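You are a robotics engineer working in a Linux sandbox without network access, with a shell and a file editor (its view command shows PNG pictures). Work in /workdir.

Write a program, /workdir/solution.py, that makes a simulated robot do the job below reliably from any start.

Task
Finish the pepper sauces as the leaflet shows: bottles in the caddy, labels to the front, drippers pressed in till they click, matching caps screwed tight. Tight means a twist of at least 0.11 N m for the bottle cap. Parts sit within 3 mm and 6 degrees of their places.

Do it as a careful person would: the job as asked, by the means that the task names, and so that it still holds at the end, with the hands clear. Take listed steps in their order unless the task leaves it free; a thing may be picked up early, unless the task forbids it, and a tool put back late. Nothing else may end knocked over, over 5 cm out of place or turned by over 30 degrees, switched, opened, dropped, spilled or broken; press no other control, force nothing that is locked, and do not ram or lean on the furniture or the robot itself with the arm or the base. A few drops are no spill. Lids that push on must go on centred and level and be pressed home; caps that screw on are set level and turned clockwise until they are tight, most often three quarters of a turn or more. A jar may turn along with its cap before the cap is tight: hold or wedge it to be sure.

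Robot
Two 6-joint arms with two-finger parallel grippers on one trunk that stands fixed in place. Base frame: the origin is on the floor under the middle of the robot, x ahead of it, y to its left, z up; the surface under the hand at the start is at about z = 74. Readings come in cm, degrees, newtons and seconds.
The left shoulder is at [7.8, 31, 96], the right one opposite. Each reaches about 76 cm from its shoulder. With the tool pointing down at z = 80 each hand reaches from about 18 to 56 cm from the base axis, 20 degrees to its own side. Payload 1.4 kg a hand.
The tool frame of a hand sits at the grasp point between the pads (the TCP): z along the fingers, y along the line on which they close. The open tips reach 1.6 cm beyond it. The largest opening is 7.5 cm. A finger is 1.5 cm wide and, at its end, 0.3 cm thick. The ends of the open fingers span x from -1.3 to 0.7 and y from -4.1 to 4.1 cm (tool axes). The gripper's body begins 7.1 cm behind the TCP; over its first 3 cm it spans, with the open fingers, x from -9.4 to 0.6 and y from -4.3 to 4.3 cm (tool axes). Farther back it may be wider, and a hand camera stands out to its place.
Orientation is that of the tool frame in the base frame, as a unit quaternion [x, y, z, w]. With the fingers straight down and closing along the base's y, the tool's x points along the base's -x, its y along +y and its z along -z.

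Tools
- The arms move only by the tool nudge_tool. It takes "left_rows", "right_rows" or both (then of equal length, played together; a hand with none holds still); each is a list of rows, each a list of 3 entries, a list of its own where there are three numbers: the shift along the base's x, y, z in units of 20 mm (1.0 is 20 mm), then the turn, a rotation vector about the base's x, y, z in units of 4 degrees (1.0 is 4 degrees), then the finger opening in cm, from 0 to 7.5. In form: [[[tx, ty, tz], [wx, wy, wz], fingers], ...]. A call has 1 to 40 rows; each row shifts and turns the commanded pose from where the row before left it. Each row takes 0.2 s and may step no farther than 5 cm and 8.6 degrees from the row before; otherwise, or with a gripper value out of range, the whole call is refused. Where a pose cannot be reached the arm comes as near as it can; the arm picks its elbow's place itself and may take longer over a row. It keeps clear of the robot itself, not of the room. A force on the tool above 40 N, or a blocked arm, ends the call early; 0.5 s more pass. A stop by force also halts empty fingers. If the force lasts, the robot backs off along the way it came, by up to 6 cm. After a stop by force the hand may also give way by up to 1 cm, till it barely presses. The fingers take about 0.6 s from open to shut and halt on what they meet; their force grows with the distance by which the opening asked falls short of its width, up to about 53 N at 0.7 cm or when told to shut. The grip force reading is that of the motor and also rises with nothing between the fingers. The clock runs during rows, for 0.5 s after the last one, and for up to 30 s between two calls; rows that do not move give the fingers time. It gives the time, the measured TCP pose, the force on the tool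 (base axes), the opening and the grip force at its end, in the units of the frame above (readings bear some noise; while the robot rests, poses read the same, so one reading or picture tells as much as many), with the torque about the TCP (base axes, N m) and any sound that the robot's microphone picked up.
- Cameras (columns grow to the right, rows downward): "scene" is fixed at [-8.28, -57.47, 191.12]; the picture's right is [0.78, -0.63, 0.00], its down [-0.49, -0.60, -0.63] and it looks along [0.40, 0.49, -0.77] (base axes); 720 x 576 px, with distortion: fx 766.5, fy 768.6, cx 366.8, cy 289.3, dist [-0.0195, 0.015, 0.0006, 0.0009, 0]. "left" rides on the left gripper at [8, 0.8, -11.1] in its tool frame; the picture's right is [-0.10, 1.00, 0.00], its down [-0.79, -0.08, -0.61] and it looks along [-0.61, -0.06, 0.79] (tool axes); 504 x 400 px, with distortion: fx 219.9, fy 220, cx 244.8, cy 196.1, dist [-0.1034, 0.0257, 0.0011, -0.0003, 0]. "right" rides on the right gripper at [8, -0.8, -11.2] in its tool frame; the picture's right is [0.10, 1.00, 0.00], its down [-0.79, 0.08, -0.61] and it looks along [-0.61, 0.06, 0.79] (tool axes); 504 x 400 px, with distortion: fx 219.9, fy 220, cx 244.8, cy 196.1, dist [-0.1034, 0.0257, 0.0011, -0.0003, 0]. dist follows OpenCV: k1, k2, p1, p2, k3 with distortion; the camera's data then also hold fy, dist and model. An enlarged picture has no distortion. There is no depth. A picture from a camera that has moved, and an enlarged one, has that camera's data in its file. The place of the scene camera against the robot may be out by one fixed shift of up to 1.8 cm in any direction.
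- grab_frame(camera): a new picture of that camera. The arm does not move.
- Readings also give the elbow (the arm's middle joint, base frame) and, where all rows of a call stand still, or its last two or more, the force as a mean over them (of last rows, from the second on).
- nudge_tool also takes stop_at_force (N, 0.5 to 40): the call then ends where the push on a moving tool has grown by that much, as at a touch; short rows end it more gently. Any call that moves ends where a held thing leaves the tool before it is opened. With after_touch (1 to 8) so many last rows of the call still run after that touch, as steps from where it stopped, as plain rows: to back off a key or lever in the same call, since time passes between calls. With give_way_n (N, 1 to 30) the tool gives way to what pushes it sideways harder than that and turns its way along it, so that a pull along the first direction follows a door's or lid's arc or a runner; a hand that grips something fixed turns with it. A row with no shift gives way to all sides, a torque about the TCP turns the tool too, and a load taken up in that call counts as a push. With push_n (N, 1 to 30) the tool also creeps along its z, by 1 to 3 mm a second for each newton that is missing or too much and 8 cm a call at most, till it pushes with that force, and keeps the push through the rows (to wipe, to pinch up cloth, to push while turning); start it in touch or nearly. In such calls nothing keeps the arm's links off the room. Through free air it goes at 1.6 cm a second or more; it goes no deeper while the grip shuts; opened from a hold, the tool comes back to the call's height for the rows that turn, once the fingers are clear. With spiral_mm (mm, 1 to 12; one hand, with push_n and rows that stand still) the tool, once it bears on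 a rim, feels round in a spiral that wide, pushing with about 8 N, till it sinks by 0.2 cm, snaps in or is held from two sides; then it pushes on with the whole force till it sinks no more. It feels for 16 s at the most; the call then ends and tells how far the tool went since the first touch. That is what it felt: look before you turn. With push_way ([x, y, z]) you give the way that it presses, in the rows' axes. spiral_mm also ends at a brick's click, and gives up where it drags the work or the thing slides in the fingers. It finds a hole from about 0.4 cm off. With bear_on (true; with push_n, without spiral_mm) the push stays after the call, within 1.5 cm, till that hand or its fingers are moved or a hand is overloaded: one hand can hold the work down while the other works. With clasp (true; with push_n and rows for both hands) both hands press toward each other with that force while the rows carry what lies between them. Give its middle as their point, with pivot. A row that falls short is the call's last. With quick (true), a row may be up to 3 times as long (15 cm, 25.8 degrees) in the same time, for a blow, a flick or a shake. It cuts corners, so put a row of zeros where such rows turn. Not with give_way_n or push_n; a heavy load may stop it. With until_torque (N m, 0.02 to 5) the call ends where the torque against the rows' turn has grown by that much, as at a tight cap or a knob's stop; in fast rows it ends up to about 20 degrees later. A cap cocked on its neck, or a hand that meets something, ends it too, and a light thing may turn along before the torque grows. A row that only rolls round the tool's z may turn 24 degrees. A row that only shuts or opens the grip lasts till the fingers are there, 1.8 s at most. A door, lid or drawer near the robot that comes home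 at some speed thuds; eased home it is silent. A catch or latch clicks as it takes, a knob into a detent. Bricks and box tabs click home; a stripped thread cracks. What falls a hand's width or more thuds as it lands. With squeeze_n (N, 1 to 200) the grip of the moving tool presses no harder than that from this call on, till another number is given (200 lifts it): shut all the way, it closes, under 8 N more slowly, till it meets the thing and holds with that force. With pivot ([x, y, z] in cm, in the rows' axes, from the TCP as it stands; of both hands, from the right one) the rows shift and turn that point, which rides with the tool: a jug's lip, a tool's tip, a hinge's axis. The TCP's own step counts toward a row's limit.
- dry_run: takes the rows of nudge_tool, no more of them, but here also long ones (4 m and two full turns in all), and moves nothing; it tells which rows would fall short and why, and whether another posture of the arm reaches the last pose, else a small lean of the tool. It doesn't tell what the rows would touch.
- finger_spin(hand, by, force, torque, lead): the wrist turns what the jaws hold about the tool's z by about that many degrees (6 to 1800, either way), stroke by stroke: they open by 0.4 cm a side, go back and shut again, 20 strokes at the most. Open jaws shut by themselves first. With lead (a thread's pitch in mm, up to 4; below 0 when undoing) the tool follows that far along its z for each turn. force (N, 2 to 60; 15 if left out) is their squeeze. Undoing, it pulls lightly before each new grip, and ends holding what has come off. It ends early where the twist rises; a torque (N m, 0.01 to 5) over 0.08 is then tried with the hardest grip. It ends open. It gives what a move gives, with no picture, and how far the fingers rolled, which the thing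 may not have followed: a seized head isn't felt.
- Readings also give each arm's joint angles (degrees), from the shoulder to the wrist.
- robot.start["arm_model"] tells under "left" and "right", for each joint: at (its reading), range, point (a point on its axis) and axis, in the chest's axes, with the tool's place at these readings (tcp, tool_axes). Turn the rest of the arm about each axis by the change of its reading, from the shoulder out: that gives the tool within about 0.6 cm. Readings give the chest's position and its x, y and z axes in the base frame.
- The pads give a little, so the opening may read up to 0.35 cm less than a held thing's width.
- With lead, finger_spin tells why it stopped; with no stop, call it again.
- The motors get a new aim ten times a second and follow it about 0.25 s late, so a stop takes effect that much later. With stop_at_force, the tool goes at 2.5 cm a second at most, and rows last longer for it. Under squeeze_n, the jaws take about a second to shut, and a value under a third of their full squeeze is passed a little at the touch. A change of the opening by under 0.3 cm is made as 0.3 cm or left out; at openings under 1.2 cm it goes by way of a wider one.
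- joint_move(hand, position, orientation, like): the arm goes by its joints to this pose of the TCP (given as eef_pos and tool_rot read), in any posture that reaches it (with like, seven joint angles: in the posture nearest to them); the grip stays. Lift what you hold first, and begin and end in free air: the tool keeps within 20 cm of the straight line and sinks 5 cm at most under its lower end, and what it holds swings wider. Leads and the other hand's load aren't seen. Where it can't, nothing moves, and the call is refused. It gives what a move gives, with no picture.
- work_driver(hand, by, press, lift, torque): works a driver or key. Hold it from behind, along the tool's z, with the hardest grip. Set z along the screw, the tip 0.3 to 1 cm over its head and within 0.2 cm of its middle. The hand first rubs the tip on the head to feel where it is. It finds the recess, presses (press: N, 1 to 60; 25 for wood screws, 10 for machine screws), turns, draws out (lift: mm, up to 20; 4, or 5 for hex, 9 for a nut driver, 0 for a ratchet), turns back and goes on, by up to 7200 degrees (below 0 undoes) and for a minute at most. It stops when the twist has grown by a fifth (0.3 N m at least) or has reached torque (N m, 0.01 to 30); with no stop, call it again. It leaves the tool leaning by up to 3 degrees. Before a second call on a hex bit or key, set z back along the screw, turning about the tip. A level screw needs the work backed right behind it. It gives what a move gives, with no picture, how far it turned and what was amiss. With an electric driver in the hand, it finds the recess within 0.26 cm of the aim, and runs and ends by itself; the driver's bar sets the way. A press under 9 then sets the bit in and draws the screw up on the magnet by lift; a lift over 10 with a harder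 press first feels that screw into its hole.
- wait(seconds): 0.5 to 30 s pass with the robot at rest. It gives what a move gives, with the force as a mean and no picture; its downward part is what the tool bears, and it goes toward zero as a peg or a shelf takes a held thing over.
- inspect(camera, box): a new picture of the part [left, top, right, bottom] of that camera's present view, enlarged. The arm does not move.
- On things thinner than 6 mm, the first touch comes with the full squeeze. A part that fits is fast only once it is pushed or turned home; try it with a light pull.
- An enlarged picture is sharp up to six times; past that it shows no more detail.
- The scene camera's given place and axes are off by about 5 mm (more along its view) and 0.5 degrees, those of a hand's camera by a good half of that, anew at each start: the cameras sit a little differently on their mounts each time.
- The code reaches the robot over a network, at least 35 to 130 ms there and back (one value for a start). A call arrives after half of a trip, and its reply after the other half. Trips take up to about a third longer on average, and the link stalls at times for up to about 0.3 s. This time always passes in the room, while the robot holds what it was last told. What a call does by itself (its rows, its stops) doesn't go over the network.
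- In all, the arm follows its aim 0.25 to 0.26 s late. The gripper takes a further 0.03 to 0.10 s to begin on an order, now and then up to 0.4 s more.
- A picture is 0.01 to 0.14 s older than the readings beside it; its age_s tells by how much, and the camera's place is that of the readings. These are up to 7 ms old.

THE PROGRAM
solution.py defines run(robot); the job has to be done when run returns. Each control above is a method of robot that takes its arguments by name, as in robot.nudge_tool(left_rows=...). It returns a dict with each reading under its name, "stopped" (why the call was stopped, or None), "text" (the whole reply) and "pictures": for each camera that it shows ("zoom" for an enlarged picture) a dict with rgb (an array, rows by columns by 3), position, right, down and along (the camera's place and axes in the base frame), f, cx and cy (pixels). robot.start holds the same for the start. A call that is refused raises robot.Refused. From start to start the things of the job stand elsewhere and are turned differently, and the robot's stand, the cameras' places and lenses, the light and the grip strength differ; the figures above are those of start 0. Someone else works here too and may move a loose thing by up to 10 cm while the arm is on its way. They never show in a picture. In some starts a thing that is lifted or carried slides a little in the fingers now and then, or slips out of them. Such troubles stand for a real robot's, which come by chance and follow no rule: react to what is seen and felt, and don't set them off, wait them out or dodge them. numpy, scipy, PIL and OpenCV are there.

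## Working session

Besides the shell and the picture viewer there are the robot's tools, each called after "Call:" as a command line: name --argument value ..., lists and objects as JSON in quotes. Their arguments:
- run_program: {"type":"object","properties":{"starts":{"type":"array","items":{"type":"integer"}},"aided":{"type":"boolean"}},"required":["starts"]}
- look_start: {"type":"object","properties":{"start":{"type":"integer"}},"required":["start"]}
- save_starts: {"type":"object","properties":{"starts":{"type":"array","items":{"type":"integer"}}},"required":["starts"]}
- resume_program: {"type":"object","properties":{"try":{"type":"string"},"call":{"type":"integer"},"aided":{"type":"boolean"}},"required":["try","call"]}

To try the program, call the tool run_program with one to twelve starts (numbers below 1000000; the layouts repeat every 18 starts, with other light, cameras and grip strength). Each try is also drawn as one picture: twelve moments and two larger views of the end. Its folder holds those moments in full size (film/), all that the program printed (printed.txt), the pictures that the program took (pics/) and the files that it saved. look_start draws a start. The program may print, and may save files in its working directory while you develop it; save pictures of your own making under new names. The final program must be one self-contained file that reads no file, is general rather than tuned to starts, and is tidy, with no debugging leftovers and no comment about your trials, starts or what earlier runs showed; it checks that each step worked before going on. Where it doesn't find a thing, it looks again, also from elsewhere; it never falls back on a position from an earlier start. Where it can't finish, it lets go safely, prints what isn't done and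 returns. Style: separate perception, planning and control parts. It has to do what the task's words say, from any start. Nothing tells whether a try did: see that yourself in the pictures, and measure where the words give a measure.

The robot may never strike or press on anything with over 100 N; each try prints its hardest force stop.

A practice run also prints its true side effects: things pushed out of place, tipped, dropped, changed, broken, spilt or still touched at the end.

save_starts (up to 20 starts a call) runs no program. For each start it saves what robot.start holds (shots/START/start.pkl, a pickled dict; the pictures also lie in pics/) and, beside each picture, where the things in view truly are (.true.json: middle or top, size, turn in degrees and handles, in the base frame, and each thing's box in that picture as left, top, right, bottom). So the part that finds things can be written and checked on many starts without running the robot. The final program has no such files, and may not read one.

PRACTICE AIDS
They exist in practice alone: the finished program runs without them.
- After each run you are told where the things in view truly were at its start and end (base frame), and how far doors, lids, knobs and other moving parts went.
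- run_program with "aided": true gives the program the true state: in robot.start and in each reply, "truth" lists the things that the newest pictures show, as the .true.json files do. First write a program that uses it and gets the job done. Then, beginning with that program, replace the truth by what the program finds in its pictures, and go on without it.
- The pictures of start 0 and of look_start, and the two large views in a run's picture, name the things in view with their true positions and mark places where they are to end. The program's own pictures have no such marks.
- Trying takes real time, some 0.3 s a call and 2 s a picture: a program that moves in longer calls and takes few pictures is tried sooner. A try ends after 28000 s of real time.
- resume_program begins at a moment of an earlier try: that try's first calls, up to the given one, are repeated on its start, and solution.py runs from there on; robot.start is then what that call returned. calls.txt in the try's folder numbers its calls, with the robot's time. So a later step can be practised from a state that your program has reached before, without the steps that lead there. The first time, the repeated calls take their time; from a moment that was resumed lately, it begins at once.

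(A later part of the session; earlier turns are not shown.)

Call:
run_program --starts '[144,145,146,147,148,149,150,151,152,153,154,155]' --aided true

```text
start 144: the program ran to its end; ended at 1756 s after 926 calls; force stops 0; side effects: none; picture: runs/040_start144/film.png
truly, at the start (base frame, cm): sauce caddy middle [53.3, 5.8, 76.0], turned -143.0 degrees; pepper sauce bottle middle [61.3, 22.7, 79.9], turned -89.0 degrees; pepper sauce bottle middle [56.2, 29.8, 79.9], turned -5.0 degrees; pepper sauce bottle middle [38.8, 23.2, 79.9], turned 38.0 degrees; dripper middle [43.1, -17.9, 76.0], turned -104.0 degrees; bottle cap middle [51.5, -32.0, 75.7], turned -103.0 degrees; dripper middle [41.9, -22.8, 76.0], turned -104.0 degrees; bottle cap middle [54.6, -17.1, 75.7], turned -71.0 degrees; dripper middle [40.6, -27.6, 76.0], turned -104.0 degrees; bottle cap middle [66.3, -12.5, 75.7], turned -101.0 degrees; dripper rest middle [41.9, -22.8, 74.8], turned -104.0 degrees; measuring cup middle [40.0, -56.0, 93.6], turned -90.0 degrees; rice jar middle [51.5, -58.0, 99.2], turned -80.0 degrees; lid middle [51.5, -58.0, 107.7], turned -80.0 degrees
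truly, at the end (base frame, cm): sauce caddy middle [54.1, 2.3, 76.0], turned -140.0 degrees; pepper sauce bottle middle [59.8, 7.2, 80.9], turned -140.0 degrees; pepper sauce bottle middle [54.0, 2.3, 80.9], turned -142.0 degrees; pepper sauce bottle middle [48.2, -2.5, 80.9], turned -140.0 degrees; bottle cap middle [59.8, 7.2, 87.3], turned -58.0 degrees; bottle cap middle [54.0, 2.3, 87.3], turned -64.0 degrees; bottle cap middle [48.2, -2.5, 87.3], turned -74.0 degrees; measuring cup middle [40.0, -56.0, 93.6], turned -90.0 degrees; dripper rest middle [41.9, -22.8, 74.8], turned -104.0 degrees; rice jar middle [51.5, -58.0, 99.2], turned -80.0 degrees; lid middle [51.5, -58.0, 107.7], turned -80.0 degrees
INJECT red bottle at [39. 20. 80.]
Starting over: left the tool
The pepper sauces are finished.
wall 2312 cpu 206 fits 237

start 145: the program ran to its end; ended at 1744 s after 923 calls; force stops 0; side effects: none; picture: runs/040_start145/film.png
truly, at the start (base frame, cm): sauce caddy middle [54.8, -4.7, 76.0], turned -77.0 degrees; pepper sauce bottle middle [58.6, 14.8, 79.9], turned -61.0 degrees; pepper sauce bottle middle [48.7, 25.9, 79.9], turned 36.0 degrees; pepper sauce bottle middle [50.2, 11.6, 79.9], turned 0.0 degrees; dripper middle [36.8, -25.4, 76.0], turned -98.0 degrees; bottle cap middle [63.5, -27.9, 75.7], turned -71.0 degrees; dripper middle [36.1, -30.4, 76.0], turned -98.0 degrees; bottle cap middle [67.4, -19.6, 75.7], turned -108.0 degrees; dripper middle [35.4, -35.3, 76.0], turned -98.0 degrees; bottle cap middle [55.0, -30.6, 75.7], turned 28.0 degrees; dripper rest middle [36.1, -30.4, 74.8], turned -98.0 degrees; measuring cup middle [40.0, -66.0, 93.6], turned -90.0 degrees
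truly, at the end (base frame, cm): sauce caddy middle [54.2, -5.9, 76.0], turned -84.0 degrees; pepper sauce bottle middle [53.3, 1.6, 80.9], turned -84.0 degrees; pepper sauce bottle middle [54.1, -5.9, 80.9], turned -86.0 degrees; pepper sauce bottle middle [54.9, -13.4, 80.9], turned -85.0 degrees; bottle cap middle [53.3, 1.6, 87.3], turned -28.0 degrees; bottle cap middle [54.1, -5.9, 87.3], turned -70.0 degrees; bottle cap middle [54.9, -13.4, 87.3], turned 2.0 degrees; dripper rest middle [36.2, -30.5, 74.8], turned -98.0 degrees; measuring cup middle [40.0, -66.0, 93.6], turned -90.0 degrees
INJECT red bottle at [43. 13. 76.]
Starting over: left the tool
Starting over: the yellow cap has been moved
Starting over: the left hand cannot push any farther
The pepper sauces are finished.
wall 2336 cpu 197 fits 219

start 146: the program ran to its end; ended at 708 s after 362 calls; force stops 0; side effects: none; picture: runs/040_start146/film.png
truly, at the start (base frame, cm): sauce caddy middle [44.1, 3.1, 76.0], turned -82.0 degrees; pepper sauce bottle middle [53.9, 20.7, 79.9], turned -107.0 degrees; pepper sauce bottle middle [34.4, 43.4, 79.9], turned 8.0 degrees; pepper sauce bottle middle [31.2, 15.7, 79.9], turned 115.0 degrees; dripper middle [36.0, -14.9, 76.0], turned -77.0 degrees; bottle cap middle [38.5, -35.2, 75.7], turned 87.0 degrees; dripper middle [37.2, -19.8, 76.0], turned -77.0 degrees; bottle cap middle [57.7, -13.0, 75.7], turned -68.0 degrees; dripper middle [38.3, -24.7, 76.0], turned -77.0 degrees; bottle cap middle [56.7, -24.6, 75.7], turned -64.0 degrees; dripper rest middle [37.2, -19.8, 74.8], turned -77.0 degrees; measuring cup middle [30.0, -56.0, 93.6], turned -90.0 degrees
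truly, at the end (base frame, cm): sauce caddy middle [43.2, 1.0, 76.0], turned -66.0 degrees; pepper sauce bottle middle [40.1, 7.8, 80.9], turned -65.0 degrees; pepper sauce bottle middle [43.1, 1.0, 80.9], turned -66.0 degrees; pepper sauce bottle middle [46.3, -5.9, 80.9], turned -67.0 degrees; dripper middle [40.1, 7.8, 87.3], turned 56.0 degrees; bottle cap middle [38.5, -35.2, 75.7], turned 87.0 degrees; dripper middle [46.9, -14.0, 75.1], turned -106.0 degrees; bottle cap middle [57.7, -13.0, 75.7], turned -68.0 degrees; dripper middle [46.3, -5.9, 87.3], turned -155.0 degrees; bottle cap middle [56.7, -24.6, 75.7], turned -64.0 degrees; measuring cup middle [30.0, -56.0, 93.6], turned -90.0 degrees; dripper rest middle [36.9, -19.8, 74.8], turned -78.0 degrees; rice jar middle [41.5, -58.0, 99.2], turned -80.0 degrees; lid middle [41.5, -58.0, 107.7], turned -80.0 degrees; rice cooker heat dial middle [52.3, -65.0, 96.2], turned to 210.0 degrees (shut 210.0, open 0.0)
truly, parts that move: rice cooker heat dial turns from 210 (shut) to 0 (open) degrees: 210 at the start, 210 to 210 on the way, 210 at the end
Starting over: a pose is out of the right arm's reach
Starting over: the dripper stands elsewhere than planned for
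INJECT dripper at [ 38. -17.  80.]
Starting over: left the tool
Starting over: the dripper cannot be grasped
wall 1098 cpu 164 fits 160

start 147: the program ran to its end; ended at 849 s after 523 calls; force stops 0; side effects: none; picture: runs/040_start147/film.png
truly, at the start (base frame, cm): sauce caddy middle [39.8, 7.9, 76.0], turned -76.0 degrees; pepper sauce bottle middle [49.2, 29.8, 79.9], turned 168.0 degrees; pepper sauce bottle middle [41.3, 41.9, 79.9], turned -143.0 degrees; pepper sauce bottle middle [34.1, 26.2, 79.9], turned -72.0 degrees; dripper middle [38.7, -14.7, 76.0], turned -93.0 degrees; bottle cap middle [52.2, -26.0, 75.7], turned -102.0 degrees; dripper middle [38.5, -19.7, 76.0], turned -93.0 degrees; bottle cap middle [50.2, -9.9, 75.7], turned -81.0 degrees; dripper middle [38.3, -24.7, 76.0], turned -93.0 degrees; bottle cap middle [47.3, -18.3, 75.7], turned -131.0 degrees; measuring cup middle [30.0, -51.0, 93.6], turned -90.0 degrees; rice jar middle [41.5, -53.0, 99.2], turned -80.0 degrees; lid middle [41.5, -53.0, 107.7], turned -80.0 degrees; rice cooker heat dial middle [52.3, -60.0, 96.2], turned to 210.0 degrees (shut 210.0, open 0.0); dripper rest middle [38.5, -19.7, 74.8], turned -93.0 degrees; rice cooker middle [65.3, -60.0, 100.5], turned -90.0 degrees
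truly, at the end (base frame, cm): sauce caddy middle [40.0, 4.9, 76.0], turned -75.0 degrees; pepper sauce bottle middle [38.0, 12.2, 80.9], turned -75.0 degrees; pepper sauce bottle middle [39.9, 5.0, 80.9], turned -76.0 degrees; pepper sauce bottle middle [41.9, -2.2, 80.9], turned -75.0 degrees; dripper middle [38.0, 12.2, 87.3], turned -61.0 degrees; bottle cap middle [52.2, -26.0, 75.7], turned -102.0 degrees; dripper middle [39.9, 5.0, 87.3], turned -136.0 degrees; bottle cap middle [50.2, -9.9, 75.7], turned -81.0 degrees; dripper middle [38.9, -23.2, 76.8], turned -85.0 degrees; bottle cap middle [47.3, -18.3, 75.7], turned -131.0 degrees; measuring cup middle [30.0, -51.0, 93.6], turned -90.0 degrees; rice jar middle [41.5, -53.0, 99.2], turned -80.0 degrees; lid middle [41.5, -53.0, 107.7], turned -80.0 degrees; dripper rest middle [38.0, -19.0, 74.8], turned -91.0 degrees; rice cooker heat dial middle [52.3, -60.0, 96.2], turned to 210.0 degrees (shut 210.0, open 0.0); leaflet middle [66.5, 37.7, 87.3], turned -93.0 degrees
truly, parts that move: rice cooker heat dial turns from 210 (shut) to 0 (open) degrees: 210 at the start, 210 to 210 on the way, 210 at the end
INJECT dripper at [ 39. -24.  90.]
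Starting over: left the tool
Starting over: not found: dripper
Starting over: no dripper is left
Not done: press a dripper into the red bottle; screw the green cap tight; screw the yellow cap tight; screw th
wall 1352 cpu 253 fits 673

start 148: the program ran to its end; ended at 1504 s after 947 calls; force stops 0; side effects: ps dripper on the floor; picture: runs/040_start148/film.png
truly, at the start (base frame, cm): sauce caddy middle [28.9, 3.1, 76.0], turned -96.0 degrees; pepper sauce bottle middle [41.9, 19.8, 79.9], turned -85.0 degrees; pepper sauce bottle middle [22.7, 25.7, 79.9], turned 82.0 degrees; pepper sauce bottle middle [38.6, 11.9, 79.9], turned -151.0 degrees; dripper middle [24.8, -19.7, 76.0], turned -90.0 degrees; bottle cap middle [38.2, -29.5, 75.7], turned 86.0 degrees; dripper middle [24.8, -24.7, 76.0], turned -90.0 degrees; bottle cap middle [42.5, -19.5, 75.7], turned -57.0 degrees; dripper middle [24.8, -29.7, 76.0], turned -90.0 degrees; bottle cap middle [35.2, -19.4, 75.7], turned -132.0 degrees; dripper rest middle [24.8, -24.7, 74.8], turned -90.0 degrees; measuring cup middle [20.0, -56.0, 93.6], turned -90.0 degrees; leaflet middle [61.6, -17.0, 87.3], turned 90.0 degrees; rice jar middle [31.5, -58.0, 99.2], turned -80.0 degrees
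truly, at the end (base frame, cm): sauce caddy middle [28.9, 3.1, 76.0], turned -96.0 degrees; pepper sauce bottle middle [29.6, 10.6, 80.9], turned -96.0 degrees; pepper sauce bottle middle [28.9, 3.2, 80.9], turned -96.0 degrees; pepper sauce bottle middle [28.1, -4.3, 80.9], turned -96.0 degrees; dripper middle [-72.2, -22.1, 1.0], turned -172.0 degrees; bottle cap middle [38.2, -29.5, 75.7], turned 86.0 degrees; dripper middle [28.1, -4.3, 87.3], turned -123.0 degrees; bottle cap middle [42.5, -19.5, 75.7], turned -57.0 degrees; dripper middle [29.6, 10.6, 87.3], turned 53.0 degrees; bottle cap middle [35.2, -19.4, 75.7], turned -132.0 degrees; measuring cup middle [20.0, -56.0, 93.6], turned -90.0 degrees; rice jar middle [31.5, -58.0, 99.2], turned -80.0 degrees; dripper rest middle [26.3, -24.9, 74.8], turned -86.0 degrees; rice cooker heat dial middle [42.3, -65.0, 96.2], turned to 210.0 degrees (shut 210.0, open 0.0); leaflet middle [60.2, 33.5, 87.3], turned -82.0 degrees; leaflet middle [61.6, -17.0, 87.3], turned 90.0 degrees
truly, parts that move: rice cooker heat dial turns from 210 (shut) to 0 (open) degrees: 210 at the start, 210 to 210 on the way, 210 at the end
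INJECT dripper at [ 27. -14.  94.]
Starting over: left the tool
Starting over: the dripper has shifted in the hand
Starting over: the dripper does not go into its place
Starting over: the dripper did not click
wall 2151 cpu 235 fits 311

start 149: the program ran to its end; ended at 2098 s after 1089 calls; force stops 0; side effects: none; picture: runs/040_start149/film.png
truly, at the start (base frame, cm): sauce caddy middle [54.4, -4.7, 76.0], turned -117.0 degrees; pepper sauce bottle middle [56.8, 16.8, 79.9], turned -69.0 degrees; pepper sauce bottle middle [52.1, 27.3, 79.9], turned 18.0 degrees; pepper sauce bottle middle [48.9, 12.3, 79.9], turned 169.0 degrees; dripper middle [34.8, -14.9, 76.0], turned -94.0 degrees; bottle cap middle [44.4, -30.1, 75.7], turned -98.0 degrees; dripper middle [34.5, -19.9, 76.0], turned -94.0 degrees; bottle cap middle [62.0, -22.2, 75.7], turned -60.0 degrees; dripper middle [34.2, -24.9, 76.0], turned -94.0 degrees; bottle cap middle [56.2, -27.0, 75.7], turned 62.0 degrees; dripper rest middle [34.5, -19.9, 74.8], turned -94.0 degrees; measuring cup middle [40.0, -66.0, 93.6], turned -90.0 degrees
truly, at the end (base frame, cm): sauce caddy middle [56.9, -5.4, 76.0], turned -112.0 degrees; pepper sauce bottle middle [59.6, 1.6, 80.9], turned -113.0 degrees; pepper sauce bottle middle [56.9, -5.4, 80.9], turned -114.0 degrees; pepper sauce bottle middle [54.0, -12.4, 80.9], turned -113.0 degrees; dripper middle [59.6, 1.6, 87.3], turned -81.0 degrees; bottle cap middle [59.6, 1.6, 87.3], turned -85.0 degrees; bottle cap middle [56.9, -5.4, 87.3], turned -61.0 degrees; bottle cap middle [54.0, -12.4, 87.3], turned 91.0 degrees; dripper rest middle [34.4, -19.3, 74.8], turned -93.0 degrees; measuring cup middle [40.0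, -66.0, 93.6], turned -90.0 degrees
Starting over: a pose is out of the left arm's reach
Starting over: the green bottle stands elsewhere than planned for
INJECT red cap at [ 54. -27.  85.]
Starting over: left the tool
The pepper sauces are finished.
wall 2665 cpu 250 fits 263

start 150: the program ran to its end; ended at 732 s after 407 calls; force stops 0; side effects: none; picture: runs/040_start150/film.png
truly, at the start (base frame, cm): sauce caddy middle [35.2, 5.5, 76.0], turned -69.0 degrees; pepper sauce bottle middle [49.8, 19.5, 79.9], turned -41.0 degrees; pepper sauce bottle middle [37.6, 36.2, 79.9], turned -53.0 degrees; pepper sauce bottle middle [22.0, 11.9, 79.9], turned -103.0 degrees; dripper middle [20.6, -19.7, 76.0], turned -55.0 degrees; bottle cap middle [41.4, -31.2, 75.7], turned -146.0 degrees; dripper middle [23.5, -23.8, 76.0], turned -55.0 degrees; bottle cap middle [32.7, -23.2, 75.7], turned 95.0 degrees; dripper middle [26.4, -27.9, 76.0], turned -55.0 degrees; bottle cap middle [34.6, -14.4, 75.7], turned -95.0 degrees; dripper rest middle [23.5, -23.8, 74.8], turned -55.0 degrees; leaflet middle [65.0, 28.6, 87.3], turned -92.0 degrees; leaflet middle [66.6, -17.0, 87.3], turned 90.0 degrees
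truly, at the end (base frame, cm): sauce caddy middle [35.2, 5.5, 76.0], turned -69.0 degrees; pepper sauce bottle middle [32.5, 12.4, 80.9], turned -68.0 degrees; pepper sauce bottle middle [35.3, 5.5, 80.9], turned -69.0 degrees; pepper sauce bottle middle [37.9, -1.5, 80.9], turned -70.0 degrees; dripper middle [44.5, -26.3, 75.0], turned 145.0 degrees; bottle cap middle [41.4, -31.2, 75.7], turned -146.0 degrees; dripper middle [35.3, 5.5, 87.3], turned 65.0 degrees; bottle cap middle [32.7, -23.2, 75.7], turned 95.0 degrees; dripper middle [32.5, 12.4, 87.3], turned 81.0 degrees; bottle cap middle [34.5, -14.4, 75.7], turned -94.0 degrees; measuring cup middle [25.0, -56.0, 93.6], turned -90.0 degrees; dripper rest middle [24.8, -23.2, 74.8], turned -58.0 degrees; rice jar middle [36.5, -58.0, 99.2], turned -80.0 degrees; rice cooker heat dial middle [47.3, -65.0, 96.2], turned to 210.0 degrees (shut 210.0, open 0.0); leaflet middle [65.0, 28.6, 87.3], turned -92.0 degrees
truly, parts that move: rice cooker heat dial turns from 210 (shut) to 0 (open) degrees: 210 at the start, 210 to 210 on the way, 210 at the end
Starting over: the red bottle is not where it was
Starting over: the dripper rest is not where it was
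INJECT dripper at [ 27. -15.  81.]
Starting over: left the tool
Starting over: the dripper cannot be grasped
wall 1106 cpu 161 fits 201

start 151: the program ran to its end; ended at 1884 s after 990 calls; force stops 0; side effects: none; picture: runs/040_start151/film.png
truly, at the start (base frame, cm): sauce caddy middle [48.8, -4.9, 76.0], turned 22.0 degrees; pepper sauce bottle middle [55.1, 19.3, 79.9], turned 91.0 degrees; pepper sauce bottle middle [56.7, 27.0, 79.9], turned 74.0 degrees; pepper sauce bottle middle [39.6, 17.3, 79.9], turned -137.0 degrees; dripper middle [39.6, -17.8, 76.0], turned -87.0 degrees; bottle cap middle [55.2, -35.9, 75.7], turned -104.0 degrees; dripper middle [39.9, -22.8, 76.0], turned -87.0 degrees; bottle cap middle [59.1, -19.8, 75.7], turned -162.0 degrees; dripper middle [40.2, -27.8, 76.0], turned -87.0 degrees; bottle cap middle [61.0, -26.2, 75.7], turned -112.0 degrees; measuring cup middle [35.0, -61.0, 93.6], turned -90.0 degrees; rice jar middle [46.5, -63.0, 99.2], turned -80.0 degrees; lid middle [46.5, -63.0, 107.7], turned -80.0 degrees; rice cooker heat dial middle [57.3, -70.0, 96.2], turned to 210.0 degrees (shut 210.0, open 0.0); dripper rest middle [39.9, -22.8, 74.8], turned -87.0 degrees
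truly, at the end (base frame, cm): sauce caddy middle [51.5, -4.7, 76.0], turned 19.0 degrees; pepper sauce bottle middle [44.3, -7.0, 80.9], turned 18.0 degrees; pepper sauce bottle middle [51.5, -4.7, 80.9], turned 16.0 degrees; pepper sauce bottle middle [58.6, -2.3, 80.9], turned 17.0 degrees; bottle cap middle [44.3, -7.0, 87.3], turned -114.0 degrees; bottle cap middle [51.5, -4.7, 87.3], turned 130.0 degrees; bottle cap middle [58.6, -2.3, 87.3], turned -104.0 degrees; measuring cup middle [35.0, -61.0, 93.6], turned -90.0 degrees; dripper rest middle [40.0, -22.6, 74.8], turned -89.0 degrees; rice jar middle [46.5, -63.0, 99.2], turned -80.0 degrees; lid middle [46.5, -63.0, 107.7], turned -80.0 degrees
truly, parts that move: rice cooker heat dial turns from 210 (shut) to 0 (open) degrees: 210 at the start, 210 to 210 on the way, 210 at the end
INJECT yellow cap at [ 57. -20.  82.]
Starting over: left the tool
The pepper sauces are finished.
wall 2440 cpu 228 fits 243

start 152: the program ran to its end; ended at 1540 s after 791 calls; force stops 0; side effects: none; picture: runs/040_start152/film.png
truly, at the start (base frame, cm): sauce caddy middle [50.2, 0.5, 76.0], turned -101.0 degrees; pepper sauce bottle middle [56.3, 16.7, 79.9], turned -89.0 degrees; pepper sauce bottle middle [55.7, 36.1, 79.9], turned 172.0 degrees; pepper sauce bottle middle [36.4, 10.8, 79.9], turned 28.0 degrees; dripper middle [36.2, -23.2, 76.0], turned -84.0 degrees; bottle cap middle [50.9, -37.1, 75.7], turned -88.0 degrees; dripper middle [36.8, -28.2, 76.0], turned -84.0 degrees; bottle cap middle [56.1, -21.2, 75.7], turned 18.0 degrees; dripper middle [37.3, -33.1, 76.0], turned -84.0 degrees; bottle cap middle [66.8, -27.7, 75.7], turned -29.0 degrees; dripper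 rest middle [36.8, -28.2, 74.8], turned -84.0 degrees
truly, at the end (base frame, cm): sauce caddy middle [48.5, 2.5, 76.0], turned -111.0 degrees; pepper sauce bottle middle [51.1, 9.5, 80.9], turned -111.0 degrees; pepper sauce bottle middle [48.4, 2.5, 80.9], turned -113.0 degrees; pepper sauce bottle middle [45.7, -4.5, 80.9], turned -112.0 degrees; dripper middle [51.1, 9.5, 87.3], turned -154.0 degrees; bottle cap middle [51.3, -13.2, 75.5], turned -99.0 degrees; bottle cap middle [48.4, 2.5, 87.3], turned 56.0 degrees; bottle cap middle [45.7, -4.5, 87.3], turned -18.0 degrees; dripper rest middle [36.6, -28.3, 74.8], turned -83.0 degrees; measuring cup middle [40.0, -61.0, 93.6], turned -90.0 degrees; rice jar middle [51.5, -63.0, 99.2], turned -80.0 degrees; lid middle [51.5, -63.0, 107.7], turned -80.0 degrees
INJECT green cap at [ 47. -12.  95.]
Starting over: left the tool
Starting over: the green cap cannot be grasped
Starting over: the left hand cannot push any farther
Not done: screw the green cap tight
wall 2042 cpu 201 fits 218

start 153: the program ran to its end; ended at 1937 s after 1036 calls; force stops 0; side effects: none; picture: runs/040_start153/film.png
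truly, at the start (base frame, cm): sauce caddy middle [45.4, -7.3, 76.0], turned -56.0 degrees; pepper sauce bottle middle [42.7, 15.9, 79.9], turned -74.0 degrees; pepper sauce bottle middle [51.7, 13.6, 79.9], turned -61.0 degrees; pepper sauce bottle middle [31.0, 5.3, 79.9], turned -94.0 degrees; dripper middle [35.7, -28.2, 76.0], turned -112.0 degrees; bottle cap middle [45.5, -43.9, 75.7], turned -105.0 degrees; dripper middle [33.8, -32.8, 76.0], turned -112.0 degrees; bottle cap middle [47.0, -26.7, 75.7], turned 11.0 degrees; dripper middle [31.9, -37.5, 76.0], turned -112.0 degrees; bottle cap middle [54.0, -33.2, 75.7], turned -89.0 degrees; dripper rest middle [33.8, -32.8, 74.8], turned -112.0 degrees; measuring cup middle [30.0, -66.0, 93.6], turned -90.0 degrees; rice jar middle [41.5, -68.0, 99.2], turned -80.0 degrees; lid middle [41.5, -68.0, 107.7], turned -80.0 degrees; leaflet middle [71.6, -27.0, 87.3], turned 90.0 degrees; leaflet middle [70.8, 20.9, 87.3], turned -96.0 degrees
truly, at the end (base frame, cm): sauce caddy middle [43.1, -6.7, 76.0], turned -72.0 degrees; pepper sauce bottle middle [40.9, 0.5, 80.9], turned -75.0 degrees; pepper sauce bottle middle [43.1, -6.7, 80.9], turned -76.0 degrees; pepper sauce bottle middle [45.4, -13.8, 80.9], turned -75.0 degrees; bottle cap middle [40.9, 0.5, 87.3], turned -21.0 degrees; bottle cap middle [43.1, -6.7, 87.3], turned 17.0 degrees; bottle cap middle [45.4, -13.8, 87.3], turned -71.0 degrees; dripper rest middle [34.1, -32.9, 74.8], turned -112.0 degrees; measuring cup middle [30.0, -66.0, 93.6], turned -90.0 degrees; rice jar middle [41.5, -68.0, 99.2], turned -80.0 degrees; lid middle [41.5, -68.0, 107.7], turned -80.0 degrees
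Starting over: the right arm was stopped: stopped in row 6 (right hand): the held thing left the tool; the com
INJECT dripper at [ 38. -21.  81.]
Starting over: left the tool
The pepper sauces are finished.
wall 2499 cpu 261 fits 314

start 154: the program ran to its end; ended at 1877 s after 994 calls; force stops 0; side effects: none; picture: runs/040_start154/film.png
truly, at the start (base frame, cm): sauce caddy middle [38.6, 0.4, 76.0], turned -122.0 degrees; pepper sauce bottle middle [48.6, 16.8, 79.9], turned -62.0 degrees; pepper sauce bottle middle [41.7, 32.3, 79.9], turned -3.0 degrees; pepper sauce bottle middle [38.0, 19.3, 79.9], turned -22.0 degrees; dripper middle [33.6, -19.1, 76.0], turned -119.0 degrees; bottle cap middle [46.5, -32.9, 75.7], turned 74.0 degrees; dripper middle [31.2, -23.5, 76.0], turned -119.0 degrees; bottle cap middle [45.5, -21.2, 75.7], turned -55.0 degrees; dripper middle [28.7, -27.9, 76.0], turned -119.0 degrees; bottle cap middle [57.0, -24.6, 75.7], turned -92.0 degrees; dripper rest middle [31.2, -23.5, 74.8], turned -119.0 degrees; leaflet middle [67.4, 28.7, 87.3], turned -83.0 degrees; measuring cup middle [30.0, -61.0, 93.6], turned -90.0 degrees
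truly, at the end (base frame, cm): sauce caddy middle [38.6, 0.4, 76.0], turned -122.0 degrees; pepper sauce bottle middle [42.6, 6.7, 80.9], turned -125.0 degrees; pepper sauce bottle middle [38.6, 0.4, 80.9], turned -125.0 degrees; pepper sauce bottle middle [34.6, -6.0, 80.9], turned -125.0 degrees; bottle cap middle [42.6, 6.7, 87.3], turned 121.0 degrees; bottle cap middle [38.6, 0.4, 87.3], turned 9.0 degrees; bottle cap middle [34.6, -6.0, 87.3], turned -52.0 degrees; dripper rest middle [31.8, -23.5, 74.8], turned -118.0 degrees; measuring cup middle [30.0, -61.0, 93.6], turned -90.0 degrees; rice jar middle [41.5, -63.0, 99.2], turned -80.0 degrees; leaflet middle [67.4, 28.7, 87.3], turned -83.0 degrees
truly, parts that move: rice cooker heat dial turns from 210 (shut) to 0 (open) degrees: 210 at the start, 210 to 210 on the way, 210 at the end
INJECT green bottle at [47. 15. 80.]
Starting over: left the tool
Starting over: not found: green bottle
Starting over: the green bottle has been moved
The pepper sauces are finished.
wall 2455 cpu 235 fits 287

start 155: the program ran to its end; ended at 1665 s after 915 calls; force stops 0; side effects: none; picture: runs/040_start155/film.png
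truly, at the start (base frame, cm): sauce caddy middle [50.3, -7.9, 76.0], turned -124.0 degrees; pepper sauce bottle middle [47.6, 14.1, 79.9], turned -55.0 degrees; pepper sauce bottle middle [43.3, 25.2, 79.9], turned -43.0 degrees; pepper sauce bottle middle [34.5, 7.0, 79.9], turned -58.0 degrees; dripper middle [41.6, -26.8, 76.0], turned -99.0 degrees; dripper middle [40.8, -31.8, 76.0], turned -99.0 degrees; bottle cap middle [53.6, -24.3, 75.7], turned -94.0 degrees; dripper middle [40.0, -36.7, 76.0], turned -99.0 degrees; bottle cap middle [59.4, -25.7, 75.7], turned -94.0 degrees; dripper rest middle [40.8, -31.8, 74.8], turned -99.0 degrees; leaflet middle [76.6, -27.0, 87.3], turned 90.0 degrees
truly, at the end (base frame, cm): sauce caddy middle [50.0, -10.4, 76.0], turned -129.0 degrees; pepper sauce bottle middle [54.7, -4.5, 80.9], turned -129.0 degrees; pepper sauce bottle middle [50.0, -10.4, 80.9], turned -131.0 degrees; pepper sauce bottle middle [45.2, -16.2, 80.9], turned -129.0 degrees; bottle cap middle [54.7, -4.5, 87.3], turned 76.0 degrees; bottle cap middle [50.0, -10.4, 87.3], turned -72.0 degrees; bottle cap middle [45.2, -16.2, 87.3], turned -77.0 degrees; dripper rest middle [40.9, -31.8, 74.8], turned -101.0 degrees; measuring cup middle [35.0, -66.0, 93.6], turned -90.0 degrees; rice jar middle [46.5, -68.0, 99.2], turned -80.0 degrees
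INJECT green cap at [ 46. -35.  94.]
Starting over: left the tool
The pepper sauces are finished.
wall 2257 cpu 205 fits 228
```

```bash
cd /workdir; for s in 146 150 152; do echo "=== $s"; n=$(grep -n INJECT runs/040_start$s/log.txt | head -1 | cut -d: -f1); tail -n +$n runs/040_start$s/log.txt | grep -v "read_faces\| travel " | sed 's/err \[.*//' | cut -c1-170 | head -32; done
```

```text
=== 146
[319 1004] PRINT INJECT dripper at [ 38. -17.  80.]
[320 1005]     grip (3.34,) -> 3.33 at [ 37.7 -17.7  81.6] h93 t12
[321 1006]     grip (0,) -> 0.00 at [ 37.7 -17.8  81.6] h93 t12
[321 1006] PRINT Starting over: left the tool
[321 1006] RECOVER left the tool ['attempt:2204', 'set_dripper:2106', 'insert:2038', 'move:1675', '_travel:2386']
[324 1009]     grip (4,) -> 4.00 at [ 37.7 -17.9  81.6] h92 t12
[328 1015]   v123 examine l dripper r5.0 sc 0.62 sh 0.41 n 34 at [50.22 -2.9  74.87] moved [ 0.36 -1.09  0.06] yaw 0.0 tilt 0.9 
[328 1015]   v124 examine l dripper L62 r5.0 sc 0.80 sh 0.48 n 32 at [50.18 -2.38 75.56] moved [ 0.16 -0.39  0.46] yaw -69.5 tilt 0.8 
[328 1016]   v125 examine l dripper L62 r3.0 sc 0.67 sh 0.48 n 39 at [49.86 -2.15 75.7 ] moved [-0.31  0.22  0.14] yaw 112.8 tilt 0.1 
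[328 1017]   v126 examine l dripper L90 r5.0 sc 0.76 sh 0.49 n 28 at [50.13 -2.19 75.34] moved [ 0.03 -0.12  0.34] yaw -64.1 tilt 0.1 
[328 1018]   v127 examine l dripper L90 r3.0 sc 0.71 sh 0.45 n 44 at [50.71 -3.01 75.08] moved [ 0.58 -0.82 -0.26] yaw 115.1 tilt 0.8 
[328 1019]   v128 examine l dripper L130 r5.0 sc 0.79 sh 0.28 n 26 at [50.52 -2.38 74.84] moved [ 0.54 -0.44 -0.22] yaw 89.3 tilt 0.1 
[328 1020]   v129 examine l dripper L130 r3.0 sc 0.68 sh 0.49 n 29 at [50.94 -3.21 74.89] moved [ 0.42 -0.83  0.05] yaw -89.9 tilt 0.5 
[328 1020]     identify dripper L62 sh 0.48 sc 0.80
[329 1022]   v130 examine l dripper L62 r0.6 sc 0.82 sh 0.52 n 33 at [50.01 -2.29 75.65] moved [-0.16  0.08  0.09] yaw -69.3 tilt 1.3 
[330 1023]   v131 examine l dripper r5.0 sc 0.00 sh 0.00 n 0 at [18.22 48.19 74.81] moved [-1.72 -3.49  0.  ] yaw 0.0 tilt 0.0 
[330 1023]   v132 examine l dripper L62 r5.0 sc 0.00 sh 0.00 n 0 at [18.77 53.21 75.09] moved [-1.19  1.43  0.  ] yaw 45.0 tilt 0.0 
[330 1023]   v133 examine l dripper L62 r3.0 sc 0.01 sh 0.25 n 14 at [19.9  54.02 75.17] moved [1.13 0.81 0.07] yaw -136.0 tilt 0.2 
[330 1023]   v134 examine l dripper L90 r5.0 sc 0.00 sh 0.00 n 0 at [18.39 49.12 75.  ] moved [-1.57 -2.71  0.  ] yaw 60.0 tilt 0.0 
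[330 1023]   v135 examine l dripper L90 r3.0 sc 0.02 sh 0.19 n 13 at [19.84 49.83 74.91] moved [ 1.45  0.7  -0.09] yaw -121.4 tilt 0.1 
[330 1023]   v136 examine l dripper L130 r5.0 sc 0.00 sh 0.00 n 0 at [18.49 50.98 75.06] moved [-1.46 -0.78  0.  ] yaw -120.0 tilt 0.0 
[330 1023]   v137 examine l dripper L130 r3.0 sc -0.02 sh 0.23 n 7 at [19.86 53.49 75.19] moved [1.37 2.51 0.12] yaw 59.4 tilt 0.0 
[330 1023]     identify dripper L62 sh 0.25 sc 0.01
[331 1025]   v138 examine l dripper r5.0 sc 0.76 sh 0.17 n 8 at [18.13 29.75 74.79] moved [-0.96 -1.42 -0.02] yaw 0.0 tilt 0.1 
[331 1026]   v139 examine l dripper L62 r5.0 sc 0.77 sh 0.19 n 13 at [18.35 29.95 75.11] moved [-0.75 -1.22  0.02] yaw 75.9 tilt 0.1 
[331 1027]   v140 examine l dripper L62 r3.0 sc 0.55 sh 0.13 n 11 at [18.72 29.77 75.12] moved [ 0.37 -0.18  0.01] yaw -102.7 tilt 0.0 
[331 1029]   v141 examine l dripper L90 r5.0 sc 0.85 sh 0.13 n 9 at [18.21 29.64 75.01] moved [-0.9  -1.54  0.01] yaw 61.2 tilt 0.2 
[331 1029]   v142 examine l dripper L90 r3.0 sc 0.79 sh 0.10 n 7 at [18.25 29.64 75.01] moved [ 0.04  0.01 -0.  ] yaw -116.9 tilt 0.2 
[331 1030]   v143 examine l dripper L130 r5.0 sc 0.51 sh 0.36 n 13 at [18.08 28.78 75.22] moved [-1.02 -2.39  0.15] yaw -120.6 tilt 0.2 
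[331 1031]   v144 examine l dripper L130 r3.0 sc 0.54 sh 0.35 n 13 at [18.05 28.89 73.76] moved [-0.03  0.12 -1.46] yaw 58.2 tilt 0.6 
[331 1031]     identify dripper L130 sh 0.35 sc 0.54
[332 1033]   v145 examine l dripper L130 r0.6 sc 0.58 sh 0.25 n 18 at [18.1  28.89 73.78] moved [ 0.05 -0.01  0.02] yaw 55.6 tilt 0.6 
=== 150
[362 1009] PRINT INJECT dripper at [ 27. -15.  81.]
[363 1010]     grip (3.3600000000000003,) -> 3.36 at [ 27.3 -15.1  83. ] h-57 t4
[364 1012]     grip (0,) -> 0.00 at [ 27.3 -15.1  83. ] h-57 t4
[364 1012] PRINT Starting over: left the tool
[364 1012] RECOVER left the tool ['attempt:2204', 'set_dripper:2106', 'insert:2038', 'move:1675', '_travel:2386']
[367 1016]     grip (4,) -> 4.00 at [ 27.4 -15.1  83. ] h-57 t4
[371 1020]   v148 examine l dripper r5.0 sc 0.72 sh 0.29 n 24 at [56.46  8.6  73.99] moved [ 0.97 -0.62 -0.82] yaw -0.0 tilt 0.3 
[371 1022]   v149 examine l dripper L62 r5.0 sc 0.76 sh 0.36 n 31 at [54.83  9.43 75.4 ] moved [-0.85  0.31  0.3 ] yaw 151.7 tilt 0.3 
[371 1023]   v150 examine l dripper L62 r3.0 sc 0.77 sh 0.26 n 16 at [55.1   9.41 75.5 ] moved [ 0.27 -0.01  0.1 ] yaw -31.4 tilt 0.4 
[371 1025]   v151 examine l dripper L90 r5.0 sc 0.77 sh 0.34 n 20 at [55.64  9.05 74.88] moved [-0.13 -0.01 -0.12] yaw -61.2 tilt 0.0 
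[371 1026]   v152 examine l dripper L90 r3.0 sc 0.78 sh 0.31 n 29 at [55.5   9.11 74.73] moved [-0.14  0.05 -0.15] yaw 121.3 tilt 0.4 
[371 1027]   v153 examine l dripper L130 r5.0 sc 0.79 sh 0.31 n 27 at [55.43  9.12 75.01] moved [-0.2  -0.02 -0.06] yaw 136.9 tilt 0.2 
[371 1028]   v154 examine l dripper L130 r3.0 sc 0.71 sh 0.35 n 19 at [55.46  9.2  75.12] moved [0.03 0.07 0.11] yaw -43.0 tilt 1.0 
[371 1028]     identify dripper L62 sh 0.36 sc 0.76
[372 1030]   v155 examine l dripper L62 r0.6 sc 0.72 sh 0.33 n 28 at [55.31  9.16 75.16] moved [ 0.48 -0.26 -0.24] yaw 151.5 tilt 0.4 
[373 1032]   v156 examine l dripper r5.0 sc 0.68 sh 0.45 n 49 at [ 44.16 -24.47  75.18] moved [-1.06  1.26  0.37] yaw 0.0 tilt 0.9 
[373 1034]   v157 examine l dripper L62 r5.0 sc 0.82 sh 0.61 n 57 at [ 44.63 -25.37  75.04] moved [-0.72  0.64 -0.06] yaw 108.2 tilt 0.3 
[373 1034]   v158 examine l dripper L62 r3.0 sc 0.70 sh 0.53 n 38 at [ 44.58 -25.42  75.06] moved [-0.05 -0.05  0.02] yaw -68.6 tilt 0.3 
[373 1035]   v159 examine l dripper L90 r5.0 sc 0.85 sh 0.50 n 45 at [ 45.78 -27.54  73.79] moved [ 0.36 -1.38 -1.22] yaw -151.1 tilt 0.6 
[373 1035]   v160 examine l dripper L90 r3.0 sc 0.78 sh 0.50 n 51 at [ 45.79 -27.52  73.53] moved [ 0.    0.02 -0.26] yaw 27.6 tilt 0.5 
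[373 1036]   v161 examine l dripper L130 r5.0 sc 0.82 sh 0.59 n 41 at [ 44.71 -25.45  75.23] moved [-0.61  0.5   0.17] yaw -61.8 tilt 1.4 
[373 1037]   v162 examine l dripper L130 r3.0 sc 0.65 sh 0.40 n 42 at [ 44.49 -25.43  74.9 ] moved [-0.22  0.01 -0.34] yaw 123.1 tilt 0.8 
[373 1037]     identify dripper L62 sh 0.61 sc 0.82
[374 1039]   v163 examine l dripper L62 r0.6 sc 0.82 sh 0.52 n 53 at [ 44.61 -25.32  75.  ] moved [-0.02  0.06 -0.04] yaw 109.9 tilt 0.2 
[375 1040]   v164 examine l dripper r5.0 sc 0.43 sh 0.28 n 26 at [56.8  48.94 73.99] moved [-0.18 -0.43 -0.82] yaw 0.0 tilt 0.4 
[375 1040]   v165 examine l dripper L62 r5.0 sc 0.58 sh 0.20 n 13 at [56.26 49.27 75.06] moved [-0.92 -0.2  -0.03] yaw 46.4 tilt 0.3 
[375 1041]   v166 examine l dripper L62 r3.0 sc 0.52 sh 0.26 n 23 at [56.25 49.07 74.99] moved [-0.01 -0.19 -0.07] yaw -131.5 tilt 0.8 
[375 1041]   v167 examine l dripper L90 r5.0 sc 0.55 sh 0.30 n 19 at [56.16 49.08 75.02] moved [-1.12 -0.44  0.02] yaw 60.7 tilt 0.2 
[375 1042]   v168 examine l dripper L90 r3.0 sc 0.59 sh 0.30 n 28 at [56.43 49.32 74.4 ] moved [ 0.27  0.25 -0.62] yaw -116.3 tilt 0.4 
[375 1042]   v169 examine l dripper L130 r5.0 sc 0.53 sh 0.25 n 16 at [56.2  49.09 75.13] moved [-0.94 -0.35  0.06] yaw 107.4 tilt 0.4 
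[375 1043]   v170 examine l dripper L130 r3.0 sc 0.56 sh 0.30 n 20 at [56.38 48.96 74.39] moved [ 0.18 -0.13 -0.74] yaw -73.5 tilt 0.2 
[375 1043]     identify dripper L90 sh 0.30 sc 0.59
=== 152
[364 1123] PRINT INJECT green cap at [ 47. -12.  95.]
[365 1124]     reply  ['heard: thud'] force [-3.9 -1.7 -1.3] width 4.43
[365 1124]     grip (4.43,) -> 4.43 at [ 47.  -12.4  97. ] h23 t20
[366 1126]     grip (0,) -> 0.00 at [ 47.1 -12.3  97.1] h23 t20
[366 1126]     ENTERED green cap False [  2.87 -15.08   8.38] tilt 0.5
[366 1126] PRINT Starting over: left the tool
[366 1126] RECOVER left the tool ['attempt:2204', 'set_cap:2119', 'insert:2038', 'move:1675', '_travel:2386']
[369 1130]     grip (4,) -> 4.01 at [ 47.1 -12.3  97.1] h23 t20
[373 1135]   v145 examine l green cap r5.0 sc 0.74 sh 0.57 n 36 at [ 50.11 -10.19  73.73] moved [-1.22  0.9  -0.27] yaw 0.0 tilt 0.4 
[373 1136]   v146 examine l green cap L90 r5.0 sc 0.99 sh 0.94 n 45 at [ 50.35 -11.22  75.32] moved [-1.21  0.17 -0.18] yaw -12.0 tilt 0.7 
[373 1137]   v147 examine l green cap L90 r3.0 sc 0.99 sh 0.97 n 37 at [ 51.23 -12.44  74.22] moved [ 0.88 -1.23 -1.09] yaw 170.1 tilt 0.5 
[373 1137]   v148 examine l green cap L180 r5.0 sc 0.00 sh 0.21 n 26 at [55.5  -8.88 75.2 ] moved [ 4.17  2.2  -0.55] yaw -0.0 tilt 0.1 
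[373 1137]     identify green cap L90 sh 0.97 sc 0.99
[374 1139]   v149 examine l green cap L90 r0.6 sc 0.98 sh 1.00 n 46 at [ 51.3  -12.49  74.19] moved [ 0.08 -0.04 -0.03] yaw 169.6 tilt 0.7 
[379 1145]   v150 examine l green cap r5.0 sc 0.72 sh 0.41 n 26 at [ 50.63 -10.31  73.81] moved [-1.7   1.06 -0.19] yaw -0.0 tilt 0.4 
[379 1146]   v151 examine l green cap L90 r5.0 sc 0.86 sh 0.60 n 40 at [ 51.7  -12.63  75.55] moved [-0.9  -0.93  0.05] yaw -87.8 tilt 0.5 
[379 1146]   v152 examine l green cap L90 r3.0 sc 0.87 sh 0.58 n 44 at [ 51.69 -12.47  75.54] moved [-0.01  0.16 -0.01] yaw 91.7 tilt 1.2 
[379 1147]   v153 examine l green cap L180 r5.0 sc 0.60 sh 0.53 n 44 at [ 51.2  -10.89  75.95] moved [-1.13  0.48  0.2 ] yaw 0.0 tilt 0.7 
[379 1147]     identify green cap L90 sh 0.58 sc 0.87
[380 1149]   v154 examine l green cap L90 r0.6 sc 0.87 sh 0.51 n 46 at [ 51.78 -12.57  75.48] moved [ 0.09 -0.1  -0.06] yaw 92.4 tilt 1.0 
[383 1151]   v155 examine r green cap r5.0 sc 0.79 sh 0.42 n 47 at [ 51.27 -13.21  74.17] moved [ 0.17 -0.05  0.17] yaw -0.0 tilt 1.8 
[383 1152]   v156 examine r green cap L90 r5.0 sc 1.00 sh 0.84 n 86 at [ 51.84 -13.28  75.09] moved [ 0.52 -0.24 -0.4 ] yaw 170.1 tilt 1.2 
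[383 1152]   v157 examine r green cap L90 r3.0 sc 0.99 sh 0.79 n 72 at [ 52.   -13.29  75.07] moved [ 0.15 -0.01 -0.02] yaw -9.1 tilt 0.2 
[383 1152]   v158 examine r green cap L180 r5.0 sc 0.79 sh 0.45 n 50 at [ 51.18 -13.24  75.79] moved [ 0.09 -0.08  0.04] yaw 0.0 tilt 2.0 
[383 1152]     identify green cap L90 sh 0.79 sc 0.99
[384 1154]   v159 examine r green cap L90 r0.6 sc 1.00 sh 0.79 n 88 at [ 51.86 -13.35  75.22] moved [-0.14 -0.06  0.14] yaw -8.7 tilt 0.3 
[384 1154] set_cap green
[384 1154] visit green cap
[386 1161]   v160 examine r green cap r3.0 sc 0.76 sh 0.49 n 91 at [ 51.78 -13.51  74.25] moved [ 0.14 -0.09  0.25] yaw 0.0 tilt 0.5 
[386 1161]   v161 examine r green cap L90 r3.0 sc 0.99 sh 0.86 n 126 at [ 52.16 -12.85  75.26] moved [ 0.37  0.51 -0.24] yaw 171.0 tilt 2.2 
[386 1161]   v162 examine r green cap L90 r3.0 sc 1.00 sh 0.81 n 127 at [ 52.22 -12.89  75.35] moved [ 0.06 -0.04  0.09] yaw -7.7 tilt 0.5 
[386 1162]   v163 examine r green cap L180 r3.0 sc 0.79 sh 0.55 n 75 at [ 52.85 -12.88  74.42] moved [ 1.2   0.54 -1.33] yaw 0.0 tilt 0.6 
```

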